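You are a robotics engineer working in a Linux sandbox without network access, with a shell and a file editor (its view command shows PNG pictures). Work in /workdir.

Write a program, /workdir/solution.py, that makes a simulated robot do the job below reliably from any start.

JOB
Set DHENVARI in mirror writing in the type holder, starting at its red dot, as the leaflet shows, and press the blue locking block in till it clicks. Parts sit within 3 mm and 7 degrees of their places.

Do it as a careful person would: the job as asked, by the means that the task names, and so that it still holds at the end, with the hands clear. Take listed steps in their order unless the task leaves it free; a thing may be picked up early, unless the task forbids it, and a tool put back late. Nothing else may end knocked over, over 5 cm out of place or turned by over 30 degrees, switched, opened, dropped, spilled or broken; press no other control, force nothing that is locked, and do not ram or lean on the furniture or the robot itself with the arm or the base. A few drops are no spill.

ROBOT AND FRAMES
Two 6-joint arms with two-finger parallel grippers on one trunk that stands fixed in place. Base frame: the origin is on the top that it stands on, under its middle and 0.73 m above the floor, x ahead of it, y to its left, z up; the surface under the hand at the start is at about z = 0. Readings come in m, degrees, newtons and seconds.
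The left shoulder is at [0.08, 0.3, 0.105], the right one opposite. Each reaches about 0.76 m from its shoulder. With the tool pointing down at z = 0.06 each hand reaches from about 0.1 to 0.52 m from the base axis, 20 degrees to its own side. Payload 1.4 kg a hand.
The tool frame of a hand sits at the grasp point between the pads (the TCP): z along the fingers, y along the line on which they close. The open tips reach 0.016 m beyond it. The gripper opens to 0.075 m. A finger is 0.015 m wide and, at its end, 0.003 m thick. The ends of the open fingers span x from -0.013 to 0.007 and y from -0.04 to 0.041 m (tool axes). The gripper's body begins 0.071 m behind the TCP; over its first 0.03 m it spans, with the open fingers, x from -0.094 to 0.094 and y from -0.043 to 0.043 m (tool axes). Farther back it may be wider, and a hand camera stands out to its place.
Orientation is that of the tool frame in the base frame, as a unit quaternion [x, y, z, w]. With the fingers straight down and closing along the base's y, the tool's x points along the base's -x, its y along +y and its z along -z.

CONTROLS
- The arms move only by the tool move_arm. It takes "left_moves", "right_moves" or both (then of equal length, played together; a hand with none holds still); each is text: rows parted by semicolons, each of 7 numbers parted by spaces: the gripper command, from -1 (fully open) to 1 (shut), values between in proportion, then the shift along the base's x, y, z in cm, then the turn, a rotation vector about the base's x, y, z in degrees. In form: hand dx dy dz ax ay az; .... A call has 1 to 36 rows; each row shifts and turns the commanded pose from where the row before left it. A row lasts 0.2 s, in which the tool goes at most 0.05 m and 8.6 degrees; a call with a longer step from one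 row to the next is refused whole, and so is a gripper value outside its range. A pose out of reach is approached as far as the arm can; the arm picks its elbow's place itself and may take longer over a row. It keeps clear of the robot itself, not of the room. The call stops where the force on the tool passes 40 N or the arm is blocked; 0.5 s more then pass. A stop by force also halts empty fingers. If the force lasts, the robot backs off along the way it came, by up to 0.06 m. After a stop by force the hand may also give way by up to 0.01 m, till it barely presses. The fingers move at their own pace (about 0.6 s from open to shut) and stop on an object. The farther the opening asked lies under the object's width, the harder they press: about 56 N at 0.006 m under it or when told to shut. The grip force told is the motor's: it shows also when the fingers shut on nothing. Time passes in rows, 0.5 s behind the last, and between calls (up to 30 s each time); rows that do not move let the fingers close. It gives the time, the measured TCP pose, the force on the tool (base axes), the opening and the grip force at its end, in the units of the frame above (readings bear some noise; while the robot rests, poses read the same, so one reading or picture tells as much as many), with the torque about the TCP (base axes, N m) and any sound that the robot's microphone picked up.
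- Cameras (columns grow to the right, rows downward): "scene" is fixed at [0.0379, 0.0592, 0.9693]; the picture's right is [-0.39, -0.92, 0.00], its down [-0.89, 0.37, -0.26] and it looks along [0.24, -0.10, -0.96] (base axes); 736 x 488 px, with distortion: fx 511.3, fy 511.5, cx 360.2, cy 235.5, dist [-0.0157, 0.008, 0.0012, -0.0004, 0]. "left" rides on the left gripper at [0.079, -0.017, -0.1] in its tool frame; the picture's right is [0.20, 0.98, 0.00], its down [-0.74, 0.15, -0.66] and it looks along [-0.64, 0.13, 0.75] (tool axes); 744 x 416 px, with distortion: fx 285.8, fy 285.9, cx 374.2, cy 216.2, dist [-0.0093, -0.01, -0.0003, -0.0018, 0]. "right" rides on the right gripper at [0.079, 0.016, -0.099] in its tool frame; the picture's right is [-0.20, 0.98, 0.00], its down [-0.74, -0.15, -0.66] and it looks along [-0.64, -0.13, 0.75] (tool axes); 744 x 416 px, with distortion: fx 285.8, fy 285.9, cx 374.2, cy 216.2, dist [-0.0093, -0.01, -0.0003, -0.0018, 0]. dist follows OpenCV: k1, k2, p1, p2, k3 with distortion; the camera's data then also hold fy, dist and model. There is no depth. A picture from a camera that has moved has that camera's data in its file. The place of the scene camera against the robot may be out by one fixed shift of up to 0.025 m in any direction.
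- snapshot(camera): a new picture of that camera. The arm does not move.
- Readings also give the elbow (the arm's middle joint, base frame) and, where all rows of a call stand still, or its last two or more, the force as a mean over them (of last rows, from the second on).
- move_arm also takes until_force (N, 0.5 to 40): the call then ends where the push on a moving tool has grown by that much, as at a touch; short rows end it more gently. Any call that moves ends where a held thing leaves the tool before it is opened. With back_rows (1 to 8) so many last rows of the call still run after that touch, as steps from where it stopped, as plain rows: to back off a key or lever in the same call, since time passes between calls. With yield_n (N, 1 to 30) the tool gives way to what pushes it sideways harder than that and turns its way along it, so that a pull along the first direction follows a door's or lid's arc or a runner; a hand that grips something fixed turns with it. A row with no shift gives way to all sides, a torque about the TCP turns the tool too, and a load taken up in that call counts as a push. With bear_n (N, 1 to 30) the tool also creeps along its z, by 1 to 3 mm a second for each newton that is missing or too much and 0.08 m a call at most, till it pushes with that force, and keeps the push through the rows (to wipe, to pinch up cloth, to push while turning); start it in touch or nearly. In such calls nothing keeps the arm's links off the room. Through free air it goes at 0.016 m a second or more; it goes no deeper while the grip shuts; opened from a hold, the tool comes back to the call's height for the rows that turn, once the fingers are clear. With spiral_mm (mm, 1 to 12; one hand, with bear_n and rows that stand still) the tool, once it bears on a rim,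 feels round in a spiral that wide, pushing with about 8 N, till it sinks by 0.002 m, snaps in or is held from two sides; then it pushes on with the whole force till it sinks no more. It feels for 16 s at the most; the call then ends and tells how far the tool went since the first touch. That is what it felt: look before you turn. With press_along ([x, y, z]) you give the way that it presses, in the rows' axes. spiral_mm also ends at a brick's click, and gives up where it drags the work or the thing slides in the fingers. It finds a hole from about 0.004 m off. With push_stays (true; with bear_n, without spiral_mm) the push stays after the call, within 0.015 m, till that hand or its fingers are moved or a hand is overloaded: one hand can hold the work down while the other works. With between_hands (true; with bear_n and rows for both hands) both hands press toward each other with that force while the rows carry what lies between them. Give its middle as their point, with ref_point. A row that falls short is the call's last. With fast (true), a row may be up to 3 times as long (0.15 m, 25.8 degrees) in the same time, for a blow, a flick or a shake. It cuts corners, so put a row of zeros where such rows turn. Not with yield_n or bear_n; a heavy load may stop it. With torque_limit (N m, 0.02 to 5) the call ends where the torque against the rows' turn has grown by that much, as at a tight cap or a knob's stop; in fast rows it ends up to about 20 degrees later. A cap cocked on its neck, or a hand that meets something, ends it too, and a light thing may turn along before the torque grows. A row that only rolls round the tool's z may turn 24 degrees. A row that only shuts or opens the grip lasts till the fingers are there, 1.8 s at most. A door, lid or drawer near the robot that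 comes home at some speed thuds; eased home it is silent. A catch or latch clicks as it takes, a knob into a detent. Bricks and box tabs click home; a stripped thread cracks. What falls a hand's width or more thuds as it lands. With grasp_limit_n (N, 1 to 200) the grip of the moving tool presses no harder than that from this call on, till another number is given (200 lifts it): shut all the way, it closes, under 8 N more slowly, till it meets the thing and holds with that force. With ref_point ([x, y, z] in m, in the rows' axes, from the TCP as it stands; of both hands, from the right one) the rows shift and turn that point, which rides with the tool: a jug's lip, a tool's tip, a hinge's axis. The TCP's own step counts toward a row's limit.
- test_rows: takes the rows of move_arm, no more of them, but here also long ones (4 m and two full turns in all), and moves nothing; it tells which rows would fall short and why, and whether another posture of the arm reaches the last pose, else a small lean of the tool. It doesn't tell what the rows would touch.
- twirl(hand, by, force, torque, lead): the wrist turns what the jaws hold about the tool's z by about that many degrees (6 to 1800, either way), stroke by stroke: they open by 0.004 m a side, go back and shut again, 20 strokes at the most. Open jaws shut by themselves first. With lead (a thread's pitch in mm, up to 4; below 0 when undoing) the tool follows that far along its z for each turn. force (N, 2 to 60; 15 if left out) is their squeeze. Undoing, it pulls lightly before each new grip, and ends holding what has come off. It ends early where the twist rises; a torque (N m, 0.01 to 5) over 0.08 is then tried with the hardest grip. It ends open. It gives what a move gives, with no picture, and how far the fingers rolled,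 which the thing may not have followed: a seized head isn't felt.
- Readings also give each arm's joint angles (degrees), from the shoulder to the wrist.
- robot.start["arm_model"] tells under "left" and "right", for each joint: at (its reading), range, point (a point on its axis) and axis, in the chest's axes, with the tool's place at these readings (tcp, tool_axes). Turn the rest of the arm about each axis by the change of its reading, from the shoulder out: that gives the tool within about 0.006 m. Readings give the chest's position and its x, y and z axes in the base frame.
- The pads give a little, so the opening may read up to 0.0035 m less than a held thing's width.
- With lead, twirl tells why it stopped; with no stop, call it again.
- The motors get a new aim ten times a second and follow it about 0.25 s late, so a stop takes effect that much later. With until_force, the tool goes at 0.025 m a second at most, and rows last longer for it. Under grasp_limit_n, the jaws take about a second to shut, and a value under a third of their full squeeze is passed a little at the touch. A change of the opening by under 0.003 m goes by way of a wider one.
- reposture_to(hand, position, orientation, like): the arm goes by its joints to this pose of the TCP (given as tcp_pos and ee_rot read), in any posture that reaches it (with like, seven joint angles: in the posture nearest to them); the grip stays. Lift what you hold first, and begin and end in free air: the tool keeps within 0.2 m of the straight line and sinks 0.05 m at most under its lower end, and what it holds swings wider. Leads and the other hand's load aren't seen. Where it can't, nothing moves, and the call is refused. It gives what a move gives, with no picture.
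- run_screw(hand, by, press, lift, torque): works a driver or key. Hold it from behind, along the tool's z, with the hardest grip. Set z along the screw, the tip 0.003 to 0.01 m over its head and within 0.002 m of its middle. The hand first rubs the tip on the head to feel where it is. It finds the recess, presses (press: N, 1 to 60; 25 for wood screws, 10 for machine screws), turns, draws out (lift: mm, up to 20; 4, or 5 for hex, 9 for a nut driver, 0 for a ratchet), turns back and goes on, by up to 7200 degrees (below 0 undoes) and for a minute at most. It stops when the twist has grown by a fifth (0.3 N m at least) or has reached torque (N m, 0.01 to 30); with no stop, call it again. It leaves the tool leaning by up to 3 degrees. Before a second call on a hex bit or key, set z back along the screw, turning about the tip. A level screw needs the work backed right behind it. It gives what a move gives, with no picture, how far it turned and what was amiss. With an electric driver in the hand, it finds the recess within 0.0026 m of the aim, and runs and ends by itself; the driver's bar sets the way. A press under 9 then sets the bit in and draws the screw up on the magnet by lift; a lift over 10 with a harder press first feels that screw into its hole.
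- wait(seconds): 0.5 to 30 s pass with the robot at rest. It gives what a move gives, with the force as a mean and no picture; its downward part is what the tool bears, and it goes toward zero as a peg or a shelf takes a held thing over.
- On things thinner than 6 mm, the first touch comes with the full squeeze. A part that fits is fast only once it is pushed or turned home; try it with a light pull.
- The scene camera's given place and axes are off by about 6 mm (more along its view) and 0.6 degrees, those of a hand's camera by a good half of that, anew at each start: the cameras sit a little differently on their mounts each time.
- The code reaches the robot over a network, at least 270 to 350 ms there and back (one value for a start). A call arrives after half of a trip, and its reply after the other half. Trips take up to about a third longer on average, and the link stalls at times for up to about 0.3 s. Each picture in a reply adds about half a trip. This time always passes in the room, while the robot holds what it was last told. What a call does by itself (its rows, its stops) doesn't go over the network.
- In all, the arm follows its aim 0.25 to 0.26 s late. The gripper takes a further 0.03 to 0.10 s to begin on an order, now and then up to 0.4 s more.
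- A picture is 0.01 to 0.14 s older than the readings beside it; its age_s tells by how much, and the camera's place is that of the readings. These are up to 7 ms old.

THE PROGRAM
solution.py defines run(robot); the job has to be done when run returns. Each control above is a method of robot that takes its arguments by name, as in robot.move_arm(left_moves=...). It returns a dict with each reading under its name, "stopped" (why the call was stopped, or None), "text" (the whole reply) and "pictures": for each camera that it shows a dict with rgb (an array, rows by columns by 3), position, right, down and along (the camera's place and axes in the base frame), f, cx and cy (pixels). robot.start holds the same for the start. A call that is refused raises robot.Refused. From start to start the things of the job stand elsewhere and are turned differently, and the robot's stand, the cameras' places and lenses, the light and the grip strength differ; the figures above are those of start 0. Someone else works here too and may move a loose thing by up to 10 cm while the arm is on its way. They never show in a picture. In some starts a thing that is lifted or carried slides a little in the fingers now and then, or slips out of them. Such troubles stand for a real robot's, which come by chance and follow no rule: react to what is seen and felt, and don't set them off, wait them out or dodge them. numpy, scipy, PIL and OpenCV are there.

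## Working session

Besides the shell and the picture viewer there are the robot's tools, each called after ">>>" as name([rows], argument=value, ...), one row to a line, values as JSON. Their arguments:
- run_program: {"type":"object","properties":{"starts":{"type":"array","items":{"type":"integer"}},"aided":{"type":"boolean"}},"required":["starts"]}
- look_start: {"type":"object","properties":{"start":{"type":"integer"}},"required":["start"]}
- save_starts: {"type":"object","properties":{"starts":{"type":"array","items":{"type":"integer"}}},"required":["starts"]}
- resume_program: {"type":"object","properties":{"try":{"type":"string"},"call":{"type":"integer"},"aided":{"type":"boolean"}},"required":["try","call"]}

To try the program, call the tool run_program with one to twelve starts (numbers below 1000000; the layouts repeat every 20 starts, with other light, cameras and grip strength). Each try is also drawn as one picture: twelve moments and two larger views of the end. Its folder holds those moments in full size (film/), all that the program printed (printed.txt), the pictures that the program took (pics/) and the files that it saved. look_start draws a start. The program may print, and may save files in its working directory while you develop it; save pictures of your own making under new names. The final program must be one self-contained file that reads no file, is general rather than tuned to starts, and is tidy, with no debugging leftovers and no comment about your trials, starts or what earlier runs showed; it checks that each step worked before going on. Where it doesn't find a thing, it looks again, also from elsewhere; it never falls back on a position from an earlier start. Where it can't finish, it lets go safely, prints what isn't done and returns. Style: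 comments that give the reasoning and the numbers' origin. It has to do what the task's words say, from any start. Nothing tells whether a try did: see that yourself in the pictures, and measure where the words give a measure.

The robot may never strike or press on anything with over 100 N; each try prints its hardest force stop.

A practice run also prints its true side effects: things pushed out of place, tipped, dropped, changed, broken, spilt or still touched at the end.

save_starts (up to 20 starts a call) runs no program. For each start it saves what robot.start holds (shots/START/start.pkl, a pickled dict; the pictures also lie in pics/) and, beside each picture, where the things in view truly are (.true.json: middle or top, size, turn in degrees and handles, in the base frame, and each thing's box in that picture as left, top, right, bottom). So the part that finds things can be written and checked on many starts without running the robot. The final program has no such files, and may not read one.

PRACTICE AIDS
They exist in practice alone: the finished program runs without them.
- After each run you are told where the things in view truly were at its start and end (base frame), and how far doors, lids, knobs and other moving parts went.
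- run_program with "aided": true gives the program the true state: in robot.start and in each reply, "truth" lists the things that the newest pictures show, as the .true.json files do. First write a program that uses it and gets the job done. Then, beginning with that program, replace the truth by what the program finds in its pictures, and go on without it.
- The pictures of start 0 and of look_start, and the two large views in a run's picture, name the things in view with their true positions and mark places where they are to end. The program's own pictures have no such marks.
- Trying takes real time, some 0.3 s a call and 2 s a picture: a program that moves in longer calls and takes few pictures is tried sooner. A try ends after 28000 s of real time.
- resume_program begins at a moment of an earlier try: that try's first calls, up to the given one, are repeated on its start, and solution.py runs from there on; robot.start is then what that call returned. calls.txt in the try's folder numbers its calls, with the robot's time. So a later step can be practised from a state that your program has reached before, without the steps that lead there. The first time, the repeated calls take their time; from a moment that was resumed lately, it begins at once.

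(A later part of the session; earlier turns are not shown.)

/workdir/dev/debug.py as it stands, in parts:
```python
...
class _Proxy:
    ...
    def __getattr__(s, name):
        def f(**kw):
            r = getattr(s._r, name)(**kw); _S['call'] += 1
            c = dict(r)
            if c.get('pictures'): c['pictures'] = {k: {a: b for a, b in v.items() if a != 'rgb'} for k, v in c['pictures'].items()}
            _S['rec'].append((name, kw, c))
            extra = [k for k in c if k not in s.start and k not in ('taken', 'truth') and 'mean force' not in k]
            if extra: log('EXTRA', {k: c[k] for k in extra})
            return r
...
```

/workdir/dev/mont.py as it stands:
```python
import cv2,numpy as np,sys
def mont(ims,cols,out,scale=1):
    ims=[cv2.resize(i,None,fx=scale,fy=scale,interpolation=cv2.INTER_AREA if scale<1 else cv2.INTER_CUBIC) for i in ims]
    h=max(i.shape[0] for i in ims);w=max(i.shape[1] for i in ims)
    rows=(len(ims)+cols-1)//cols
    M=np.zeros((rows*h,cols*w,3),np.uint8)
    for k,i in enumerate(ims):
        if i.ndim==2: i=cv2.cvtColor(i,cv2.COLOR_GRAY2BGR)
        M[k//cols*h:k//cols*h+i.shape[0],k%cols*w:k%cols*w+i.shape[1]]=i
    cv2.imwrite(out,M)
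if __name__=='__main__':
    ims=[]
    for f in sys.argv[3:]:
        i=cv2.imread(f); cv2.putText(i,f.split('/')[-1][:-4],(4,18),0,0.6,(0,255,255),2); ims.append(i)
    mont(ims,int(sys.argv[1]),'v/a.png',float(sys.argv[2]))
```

```bash
cd /workdir; cut -c1-230 runs/007_start11/log.txt | grep -v "^[0-9]*| true" | head -120
```

```text
1| EXTRA {"right joints allow a turn about the tool's z of": [70.0, -170.0]}
1| play right 12 t 3.2 tcp [270.2 -40.4 109. ] off [ 0.2 -0.4 -1.  -0.2  0.6  0. ] F [5.4, 4.3, 1.2] op 0.0752  
2| locate right 0.76 [-5.6 -4.1  0.6  0.1 -1.   2. ]
3| EXTRA {"left joints allow a turn about the tool's z of": [120.0, -120.0]}
3| play left 7 t 6.6 tcp [-34.6 467.5 108. ] off [-0.2 -0.7 -2.1 -0.4  0.7 -0.2] F [2.7, 1.5, 0.5] op 0.0751  
4| EXTRA {"right joints allow a turn about the tool's z of": [70.0, -170.0]}
4| play right 4 t 8.4 tcp [ 11.1 -16.2 108. ] off [-2.3  1.1  2.   0.2 -0.5  0.2] F [-4.4, -4.1, -2.2] op 0.0752  
5| locate right 0.78 [-0.7  0.3 -0.2  0.  -0.1  0.3]
6| EXTRA {"right joints allow a turn about the tool's z of": [110.0, -120.0]}
6| play right 6 t 11.3 tcp [29.8  1.7 84.8] off [ 1.4 -2.1  2.8  0.2 -0.5 -0.8] F [-5.9, -6.0, -2.2] op 0.0752  
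7| locate right 0.78 [-0.9  2.3 -0.5 -0.5 -0.3 -0.4]
8| EXTRA {"right joints allow a turn about the tool's z of": [160.0, -80.0]}
8| play right 9 t 14.8 tcp [ -26.6 -108.8   94.2] off [-0.   0.1 -2.6 -0.2  0.4 -0.7] F [2.9, 3.4, 0.5] op 0.0752  
9| locate right 0.8 [-3.9  1.5 -1.   0.4  0.4 -0.2]
10| EXTRA {"right joints allow a turn about the tool's z of": [160.0, -80.0]}
10| play right 5 t 17.6 tcp [14.5 11.  84.4] off [-2.8 -1.5  2.2 -0.6 -0.1 -0.1] F [-5.3, -6.5, -2.9] op 0.0752  
11| locate right 0.72 [-0.1 -0.4  0.5 -0.3  0.1  0.4]
12| EXTRA {"right joints allow a turn about the tool's z of": [190.0, -40.0]}
12| play right 7 t 20.7 tcp [ 2.9 23.1 98.5] off [ 0.8 -1.3  2.5  0.7 -0.  -0.7] F [-3.8, -5.5, -2.3] op 0.0752  
13| locate right 0.78 [-1.  -0.5  0.2 -0.  -0.3 -0.3]
13| errors right [ 0.2 -0.2  0.  -0.9  0.6 -1.5  0.   0.  -0.   0.3  0.2 -0.  -8.9 -4.1 -1.7 -0.1 -0.4  0.4 -4.8  0.8 -3.6  0.1  0.3  0. ]
14| EXTRA {"right joints allow a turn about the tool's z of": [120.0, -120.0]}
14| play right 18 t 26.1 tcp [ -33.1 -473.3  108.6] off [ 0.5  0.5 -1.5  0.2  0.4  0.5] F [1.7, 0.4, -0.3] op 0.0752  
15| EXTRA {"left joints allow a turn about the tool's z of": [170.0, -70.0]}
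15| play left 14 t 29.9 tcp [ 14.   18.8 107.9] off [ 1.2  2.6  1.9 -0.5 -0.2  0. ] F [-1.2, 1.8, -0.1] op 0.0751  
16| locate left 0.78 [ 3.  -0.3 -3.7  0.8  0.4 -0.3]
17| EXTRA {"left joints allow a turn about the tool's z of": [120.0, -120.0]}
17| play left 6 t 33.1 tcp [26.4 -1.1 84.3] off [-0.6  3.   2.3 -0.2 -0.1  0.9] F [-3.5, 5.4, -1.9] op 0.0751  
18| locate left 0.77 [ 0.1 -2.5  0.1  0.2  0.   0.3]
19| EXTRA {"left joints allow a turn about the tool's z of": [80.0, -160.0]}
19| play left 8 t 36.5 tcp [-11.1  94.   93.5] off [ 2.8 -1.  -3.3 -0.1  0.3  0.8] F [2.1, -4.0, 0.9] op 0.0751  
20| locate left 0.79 [ 0.7  0.2 -1.6 -0.4  0.3  0.2]
21| EXTRA {"left joints allow a turn about the tool's z of": [80.0, -160.0]}
21| play left 5 t 39.3 tcp [13.9 -9.5 80.3] off [-2.3  2.1 -1.9  1.   0.1  0. ] F [-4.0, 2.3, -1.6] op 0.0751  
22| locate left 0.75 [-0.7 -1.1 -0.1  0.   0.1 -0.6]
23| EXTRA {"left joints allow a turn about the tool's z of": [40.0, -200.0]}
23| play left 7 t 42.3 tcp [  2.4 -21.6  97.7] off [ 0.7  1.5  1.7 -0.9  0.1  0.9] F [-0.2, 2.4, 0.0] op 0.0751  
24| locate left 0.8 [-1.4  0.  -0.   0.2 -0.3  0.2]
24| errors left [-0.1  0.2 -0.1  0.8  0.1 -0.2  0.   0.   0.   0.3  0.2  0.   3.3 -0.8 -2.1  0.1 -0.4 -0.3 -3.5  1.6  2.4  0.  -0.1  0.1]
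25| EXTRA {"left joints allow a turn about the tool's z of": [70.0, -170.0]}
25| play left 4 t 46.5 tcp [-20.1  -3.2 104.4] off [-0.1 -3.2 -5.6  0.1  0.4 -0.4] F [3.4, -4.4, 1.1] op 0.0751  
26| locate left 0.78 [ 0.2 -0.7 -0.3  0.2  0.2 -0.1]
26| seen V(-79.0 -156.2 24.0|-152 up|0.91 0.59) S(-14.6 -149.7 24.0|83 up|0.91 0.66)
27| EXTRA {"left joints allow a turn about the tool's z of": [50.0, -200.0]}
27| play left 10 t 51.2 tcp [-20.1 179.3 110. ] off [-0.1 -0.7 -0.   0.3  0.5  0.2] F [2.2, -2.5, 1.0] op 0.0751  
28| locate left 0.79 [ 0.3 -0.6  0.8 -0.1  0.1 -0.2]
28| seen 
29| EXTRA {"left joints allow a turn about the tool's z of": [10.0, -240.0]}
29| play left 9 t 55.2 tcp [-17.1 360.9 111.3] off [ 2.9  0.9  1.3  0.3 -0.2 -0.1] F [2.8, -0.3, 1.6] op 0.0751  
30| locate left 0.71 [ 0.6 -1.6 -0.7 -0.3 -0.3 -0.2]
30| seen A(13.2 308.0 24.0|-152 up|0.95 0.48) H(138.1 288.0 24.0|4 up|0.94 0.66)
31| EXTRA {"left joints allow a turn about the tool's z of": [120.0, -120.0]}
31| play left 14 t 60.2 tcp [-31.6 464.2 111.2] off [-2.2 -1.9  0.4  0.1  0.2 -0.7] F [-4.2, -4.1, -2.9] op 0.0751  
32| EXTRA {"right joints allow a turn about the tool's z of": [70.0, -180.0]}
32| play right 8 t 62.8 tcp [ -18.6 -302.7  110.4] off [ 1.4 -2.7  0.4  0.  -0.   0.2] F [4.7, -1.8, 1.8] op 0.0752  
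33| locate right 0.83 [-1.3 -0.4  0.7 -0.   0.1 -0. ]
33| seen O(65.3 -194.4 24.0|-89 up|0.98 0.58) N(96.9 -258.5 24.0|159 up|0.97 0.65)
34| EXTRA {"right joints allow a turn about the tool's z of": [40.0, -200.0]}
34| play right 6 t 66.6 tcp [ -23.3 -183.   109.8] off [-3.3 -3.1 -0.2 -0.   0.3 -0.2] F [-0.8, -2.6, 0.3] op 0.0752  
35| locate right 0.81 [-0.  -1.   0.1  0.   0.   0.1]
35| seen V(-79.1 -156.6 24.0|-150 up|0.99 0.63) S(-14.9 -150.5 24.0|84 up|0.98 0.59) R(139.5 -166.9 24.0|160 up|0.94 0.54)
36| EXTRA {"right joints allow a turn about the tool's z of": [10.0, -220.0]}
36| play right 9 t 71.1 tcp [-19.2  -1.8 111.7] off [ 0.9 -1.8  1.7  0.6 -0.3 -0.1] F [-3.7, -6.1, -2.5] op 0.0752  
37| locate right 0.81 [ 1.9  0.2  0.5 -0.   0.1  0.1]
37| seen D(-66.7 -21.3 24.0|-4 up|0.98 0.63)
38| EXTRA {"right joints allow a turn about the tool's z of": [160.0, -90.0]}
38| play right 15 t 77.1 tcp [ -19.7 -239.1  109.8] off [ 0.3  0.9 -0.2 -0.3  0.3 -0. ] F [3.3, 1.2, 1.9] op 0.0752  
39| locate right 0.81 [-0.9  1.   0.3 -0.   0.1  0.2]
39| seen V(-79.1 -156.6 24.0|-150 up|0.82 0.62) O(65.3 -194.4 24.0|-89 up|0.84 0.62) block(-59.7 -254.7 22.5|115 up|0.00 0.74)
40| EXTRA {"right joints allow a turn about the tool's z of": [120.0, -120.0]}
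40| play right 9 t 82.1 tcp [ -37.9 -472.5  109.9] off [-1.1  1.1 -0.8 -0.5  0.   0.6] F [0.5, 1.2, -0.9] op 0.0752  
41| EXTRA {"left joints allow a turn about the tool's z of": [100.0, -150.0]}
41| play left 9 t 84.9 tcp [-18.8 180.8 109. ] off [ 1.2  0.8 -1.1 -0.2  0.2  0.8] F [1.5, 0.2, 0.0] op 0.0751  
42| locate left 0.75 [-0.7  0.1 -0.4 -0.1 -0.2  0.1]
42| seen A(13.3 307.8 24.0|-151 up|0.98 0.54) E(-82.9 153.0 24.0|-175 up|0.99 0.60) I(-113.9 90.8 12.0|-96 up|0.97 0.48) H(137.8 287.8 24.0|2 up|0.94 0.66)
42| PLAN D right (1, -1, 0.0) None
43| EXTRA {"left joints allow a turn about the tool's z of": [120.0, -120.0]}
43| play left 9 t 90.7 tcp [-29.2 465.4 111.8] off [ 0.4 -0.4  1.   0.5 -0.1 -1. ] F [-0.1, -0.8, -1.0] op 0.0751  
44| EXTRA {"right joints allow a turn about the tool's z of": [240.0, 0.0]}
44| play right 17 t 95.1 tcp [-63.1 -20.9  85. ] off [ 2.2  0.4  3.   0.5  0.1 -0.9] F [1.1, -0.6, 1.7] op 0.0439  
45| locate right 0.7 [-0.6 -0.8  0.4 -0.2 -0.3 -0.1]
45| seen V(-79.1 -156.6 24.0|-150 up|0.97 0.54) D(-67.0 -21.5 24.0|-3 up|0.98 0.60) I(-114.1 90.3 12.0|-96 up|0.98 0.55) E(-83.0 151.9 24.0|-173 up|0.96 0.57)
46| EXTRA {"right joints allow a turn about the tool's z of": [240.0, 0.0]}
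46| play right 11 t 99.4 tcp [-65.5 -21.6  60.3] off [ 0.1 -0.1 -0.7 -0.2  0.1 -0.2] F [-0.5, -0.8, 0.3] op 0.0343  
47| EXTRA {"right joints allow a turn about the tool's z of": [240.0, 0.0]}
47| play right 12 t 102.7 tcp [-65.4 -20.9  41.8] off [ 0.1  0.7  0.8  0.2 -0.  -0.1] F [-0.5, -0.1, 0.4] op 0.0343  
48| locate right 0.85 [-1.4  0.2 -0.2 -0.1 -0.4  0.1]
48| seen V(-79.1 -155.9 24.0|-150 up|0.97 0.49) D(-67.0 -21.3 24.0|-6 up|0.93 0.55) I(-113.9 90.0 12.0|-96 up|0.97 0.50) E(-83.0 151.4 24.0|-172 up|0.96 0.56)
48| grasp miss [-0.1 -2.6  0.1 -0.2  0.2 -3.3]
49| EXTRA {"right joints allow a turn about the tool's z of": [240.0, 0.0]}
49| play right 9 t 106.6 tcp [-67.2 -22.7  39.6] off [-0.5  0.9 -1.  -0.1  0.   0.2] F [-0.5, -0.7, 0.3] op 0.0343  
50| locate right 0.84 [-1.7  0.4 -0.2 -0.1 -0.4  0.2]
50| seen V(-79.1 -155.9 24.0|-150 up|0.97 0.51) D(-67.0 -21.3 24.0|-6 up|0.93 0.55) I(-113.8 90.0 12.0|-96 up|0.97 0.51) E(-83.0 151.4 24.0|-172 up|0.95 0.55)
50| grasp miss [ 1.  -0.4  1.6  0.   0.1 -3.5]
51| EXTRA {"right joints allow a turn about the tool's z of": [240.0, 0.0]}
51| play right 9 t 110.4 tcp [-66.9 -23.9  40.1] off [-1.   0.1 -2.1 -0.3  0.1  0. ] F [-1.0, 1.0, -1.0] op 0.0343  
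52| locate right 0.83 [-2.1  0.8 -0.4 -0.1 -0.4  0.2]
52| seen V(-79.0 -155.8 24.0|-151 up|0.97 0.49) D(-67.0 -21.4 24.0|-6 up|0.94 0.53) I(-113.8 90.0 12.0|-97 up|0.97 0.51) E(-83.0 151.4 24.0|-172 up|0.95 0.55)
52| grasp miss [ 1.   0.4  1.2  0.1  0.1 -3.5]
53| EXTRA {"right joints allow a turn about the tool's z of": [240.0, 0.0]}
53| play right 1 t 112.7 tcp [-67.3 -23.4  40. ] off [-0.9  0.3 -2.  -0.2  0.1  0.1] F [-0.5, 0.5, -0.3] op 0.0191  
53| gripped D 0.02 0.0191
54| EXTRA {"right joints allow a turn about the tool's z of": [160.0, -70.0]}
54| play right 16 t 116.9 tcp [ -0.6 -50.   96.2] off [-1.4  0.8  1.5  0.3 -0.8  0.9] F [-7.3, -6.1, -4.0] op 0.0191  
55| locate right 0.8 [-0.3  1.   0.   0.1 -0.1  0.2]
55| held D 0.76 0.74 [-2.5 -0.2  4.   0.  -2.1  0. ] now [-2.3 -0.2 19.8]
55| seen I(-114.4 91.7 12.0|83 up|0.92 0.59)
56| EXTRA {"right joints allow a turn about the tool's z of": [160.0, -70.0]}
56| play right 12 t 121.3 tcp [  1.8 -52.2  72.3] off [ 0.7  0.3 -0.4  0.1 -0.1  0.1] F [-0.2, -0.5, 0.3] op 0.0191  
56|     over D [-1.3  6.4 16.6] [0.1 5.9 0.1]
57| locate right 0.78 [-0.1  0.6 -0.3  0.  -0.1  0.1]
57| held D 0.78 0.75 [ 0.  0. -0. -0. -0. -0.] now [-2.3 -0.2 19.8]
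57| seen I(-114.1 91.3 12.0|84 up|0.93 0.58)
57|     over seen D [-0.6  6.8 16. ] [-0.   5.9  0. ]
58| EXTRA {"right joints allow a turn about the tool's z of": [160.0, -80.0]}
58| play right 5 t 124.4 tcp [  2.6 -50.8  63.3] off [ 1.5  1.7  5.5  0.4 -0.4  0. ] F [0.2, 0.3, 0.9] op 0.0191  
58|     landed D [-0.4  7.9  7.5] [0.4 5.6 0. ]
59| EXTRA {"right joints allow a turn about the tool's z of": [160.0, -70.0]}
59| play right 6 t 126.5 tcp [  4.1 -52.5  56.4] off [-9.  -0.   2.6 -0.3  1.  -0.1] F [-3.6, -3.8, -1.5] op 0.0191  
59|     to wall D [0.4 5.8 0.7] [-0.3  7.  -0.1]
```

```bash
cd /workdir; sed -i "s/and 'mean force' not in k\]/and 'mean force' not in k and 'joints allow' not in k]/" dev/debug.py; for r in 11 13 5; do echo == $r; grep -E "^[0-9]+\| (    |held|gripped|set |PLAN|grasp miss|cpu)" runs/007_start$r/log.txt | cut -c1-150 | head -70; done; python dev/mont.py 3 0.68 runs/007_start11/pics/0{48,55,57,61,65,72}_*.png 2>&1 | tail -1; ls runs/007_start11/pics/*.png | tr '\n' ' ' | sed 's/runs.007_start11.pics.//g'
```

```text
== 11
42| PLAN D right (1, -1, 0.0) None
48| grasp miss [-0.1 -2.6  0.1 -0.2  0.2 -3.3]
50| grasp miss [ 1.  -0.4  1.6  0.   0.1 -3.5]
52| grasp miss [ 1.   0.4  1.2  0.1  0.1 -3.5]
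53| gripped D 0.02 0.0191
55| held D 0.76 0.74 [-2.5 -0.2  4.   0.  -2.1  0. ] now [-2.3 -0.2 19.8]
56|     over D [-1.3  6.4 16.6] [0.1 5.9 0.1]
57| held D 0.78 0.75 [ 0.  0. -0. -0. -0. -0.] now [-2.3 -0.2 19.8]
57|     over seen D [-0.6  6.8 16. ] [-0.   5.9  0. ]
58|     landed D [-0.4  7.9  7.5] [0.4 5.6 0. ]
59|     to wall D [0.4 5.8 0.7] [-0.3  7.  -0.1]
60|     down D [-0.1  7.  -3.1] [ 0.3  0.2 -0.2]
61| held D 0.81 0.70 [ 0.3  0.  -0.  -0.   1.8 -0. ] now [-2.  -0.2 19.8]
61|     down seen D [-0.   5.3 -3.4] [-1.5  0.4 -0.3]
62|     slid D [ 0.1 -2.2 -2.4] [-1.7 -0.4  0.2]
63|     eased D [-0.3 -0.7 -2.7] [-1.   0.   0.3]
66| set D [-0.2 -0.6  0.   0.   0.   0. ]
66| PLAN H left (1, 1, -0.24434609527920614) None
72| PLAN H left (1, 1, -0.24434609527920614) None
95| PLAN H left (1, 1, -0.24434609527920614) None
100| PLAN H left (1, 1, -0.24434609527920614) None
107| cpu 38.7756
== 13
40| PLAN D right (1, -1, 0.0) None
46| grasp miss [ 0.8 -1.  -0.8 -0.1  0.2  0.5]
47| gripped D 0.02 0.019
49| held D 0.63 0.65 [-2.3 -0.7  3.2  0.  -2.4  0. ] now [-4.6 -0.7 21. ]
50|     over D [-2.3  7.1 15.8] [-0.1  6.1 -0.1]
51| held D 0.67 0.69 [-1.3 -0.4  1.2  0.  -3.3  0. ] now [-3.5 -0.4 19.1]
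51|     over seen D [-1.   6.7 15.6] [-0.   6.1 -0.2]
52|     landed D [-1.   7.8  7.1] [0.4 5.6 0.1]
53|     to wall D [-0.   5.8  0.9] [ 0.1  7.2 -0.2]
54|     down D [-0.4  6.5 -0.3] [ 0.3  0.3 -0.1]
55| held D 0.71 0.58 [-1.9 -0.4  2.3  0.  -2.4  0. ] now [-4.2 -0.4 20.2]
55|     down seen D [-0.4  5.3 -0.6] [-0.1  0.3  0. ]
56|     slid D [ 0.3 -2.9 -0.1] [-1.8  0.2 -0.1]
57|     eased D [-0.7 -1.2 -0.3] [-1.3  0.3  0.1]
60| set D [ 0.5 -0.4  0.   0.   0.   2.5]
60| PLAN H left (1, 1, -0.24434609527920614) None
66| PLAN H left (1, 1, -0.24434609527920614) None
71| PLAN H left (1, 1, -0.24434609527920614) None
76| PLAN H left (1, 1, -0.24434609527920614) None
81| PLAN H left (1, 1, -0.24434609527920614) None
86| PLAN H left (1, 1, -0.24434609527920614) None
91| cpu 31.9652
== 5
44| PLAN D left (1, 1, 0.0) None
49| grasp miss [-0.2 -0.1  0.1 -0.2 -0.1 -1.3]
50| gripped D 0.02 0.0191
52| held D 0.67 0.85 [-3.5  1.1  5.6 -0.   1.6  0. ] now [-5.9  1.1 22.5]
53|     over D [-1.8  6.2 16.1] [0.1 6.  0.1]
54| held D 0.68 0.51 [-0.4  0.8  2.5 -0.   5.2  0. ] now [-2.8  0.8 19.4]
54|     over seen D [-2.1  5.9 15.8] [0.  6.1 0.1]
55|     landed D [-0.7  4.4  7.9] [-0.4  5.6  0.1]
56|     to wall D [1.7 6.7 1.1] [0.1 6.7 0.3]
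57|     down D [ 0.3  5.5 -0.7] [-0.3  0.4 -0.1]
58| held D 0.82 0.56 [-1.9  0.6  1.7  0.  -2.1 -0. ] now [-4.2  0.6 18.7]
58|     down seen D [ 0.2  3.1 -2.3] [-2.3  0.3 -0.2]
59|     slid D [-0.5 -3.8  1.6] [-1.8  0.1  0.1]
60|     eased D [ 0.4 -1.7  1.2] [-1.3 -0.  -0.1]
63| set D [ 0.4  0.5  0.   0.   0.  -3.7]
63| PLAN H left (1, 1, 0.0) None
68| grasp miss [ 0.6  0.4  0.1 -0.1  0.2  0.5]
69| gripped H 0.02 0.0193
71| held H 0.72 0.79 [-2.3  0.8  3.5  0.   1.2  0. ] now [-4.8  0.8 20.5]
72|     over H [-2.8  6.2 15.7] [0.2 6.2 0.1]
73| held H 0.74 0.66 [-1.3  0.7  1.2 -0.  -1.2 -0. ] now [-3.8  0.7 18.1]
73|     over seen H [-3.  7. 15.] [0.2 6.2 0. ]
74|     landed H [0.4 4.9 5.6] [-0.5  5.5  0.1]
75|     to wall H [1.2 7.7 0.7] [0.2 7.2 0.4]
76|     down H [ 0.2  6.  -0.5] [-0.2  0.4 -0.2]
77| held H 0.87 0.56 [-2.7  0.7  2.7 -0.  -2.1 -0. ] now [-5.3  0.7 19.7]
77|     down seen H [ 0.4  3.5 -2.9] [-2.2  0.3 -0.1]
78|     slid H [-0.2 -3.8  0.9] [-2.2 -0.3  0.1]
79|     eased H [ 0.6 -1.3  0.7] [-1.4 -0.1  0. ]
82| set H [0.  1.4 0.  0.  0.  0. ]
82| PLAN E left (1, 1, 0.0) None
87| grasp miss [ 1.3  0.2 -3.2 -0.   0.3 -0.7]
89| grasp miss [-0.  -0.2  0.2  0.   0.4 -0.5]
90| gripped E 0.02 0.0188
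92| held E 0.55 0.50 [-0.   0.5  3.  -0.   8.1 -0. ] now [-3.3  0.5 19.8]
93|     over E [-1.8  6.1 17.1] [-0.1  6.1 -0.3]
94| held E 0.59 0.68 [-3.5  0.9  4.8 -0.   0.6 -0. ] now [-6.8  0.9 21.6]
94|     over seen E [-1.9  5.6 17.3] [-0.4  6.1 -0.5]
95|     landed E [-0.1  4.1  6.4] [-0.7  5.5 -0.2]
96|     to wall E [1.4 6.4 0. ] [-0.1  7.   0.4]
97|     down E [ 0.7  5.1 -1. ] [-0.3  0.3 -0.2]
98| held E 0.75 0.50 [-3.4  0.7  3.6  0.  -1.9  0. ] now [-6.7  0.7 20.4]
98|     down seen E [ 0.5  1.6 -4.2] [-2.   0.2 -0.1]
99|     slid E [-0.1 -5.2  0.6] [-2.4 -0.4  0.1]
100|     eased E [ 0.3 -1.4  0.5] [-1.3 -0.2  0.1]
103| set E [ 0.   2.3  0.   0.   0.  -1.9]
103| PLAN N left (1, 1, -0.24434609527920614) None
108| grasp miss [-0.1 -0.9 -0.6 -0.1  0.2 -0.9]
109| gripped N 0.02 0.0189
111| held N 0.60 0.64 [-1.8  0.7  3.3 -0.   4.   0. ] now [-0.7  0.7 21.4]
112|     over N [-2.5  7.3 16.6] [0.3 5.9 0.1]
113| held N 0.72 0.73 [-1.1  0.6  1.2 -0.  -1.2 -0. ] now [ 0.   0.6 19.3]
113|     over seen N [-3.   7.9 16.5] [0.4 5.6 0.2]
114|     landed N [-0.3  6.2  7.3] [-0.1  5.2  0.3]
115|     to wall N [0.3 8.  1.2] [0.3 7.3 0.2]
116|     down N [-1.3  6.7 -0. ] [-0.2  0.5  0. ]
117| held N 0.91 0.45 [-1.  -0.   0.9  0.  -1.2 -0. ] now [ 0.2 -0.  19. ]
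117|     down seen N [-0.6  4.5 -0.2] [-1.5  0.4 -0. ]
118|     slid N [-1.2 -2.3  0.2] [-1.4  0.   0.2]
119|     eased N [-0.8 -0.9  0.2] [-1.1  0.2  0. ]
122| set N [-0.1  0.3  0.   0.   0.  -1.2]
122| PLAN V left (1, -1, 0.24434609527920614) None
127| PLAN V left (1, -1, 0.24434609527920614) None
132| PLAN V left (1, -1, 0.24434609527920614) None
137| PLAN V left (1, -1, 0.24434609527920614) None
142| PLAN V left (1, -1, 0.24434609527920614) None
147| PLAN V left (1, -1, 0.24434609527920614) None
152| grasp miss [-1.2 -0.4 -1.8 -0.1  0.  -0.1]
154| grasp miss [-0.6 -0.3  0.4 -0.   0.2 -0.3]
155| gripped V 0.02 0.0191

000_left.png 000_right.png 000_scene.png 002_right.png 006_right.png 008_right.png 011_right.png 013_right.png 016_right.png 020_left.png 023_left.png 025_left.png 028_left.png 030_left.png 033_left.png 035_left.png 038_left.png 042_right.png 044_right.png 047_right.png 050_right.png 054_left.png 058_right.png 062_right.png 065_right.png 067_right.png 071_right.png 074_right.png 079_right.png 085_right.png 089_left.png 093_left.png 095_left.png 099_left.png 102_left.png 105_right.png 108_right.png 110_right.png 112_right.png 115_right.png 117_right.png 121_left.png 123_left.png 126_left.png 129_left.png 132_left.png 135_left.png 
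```

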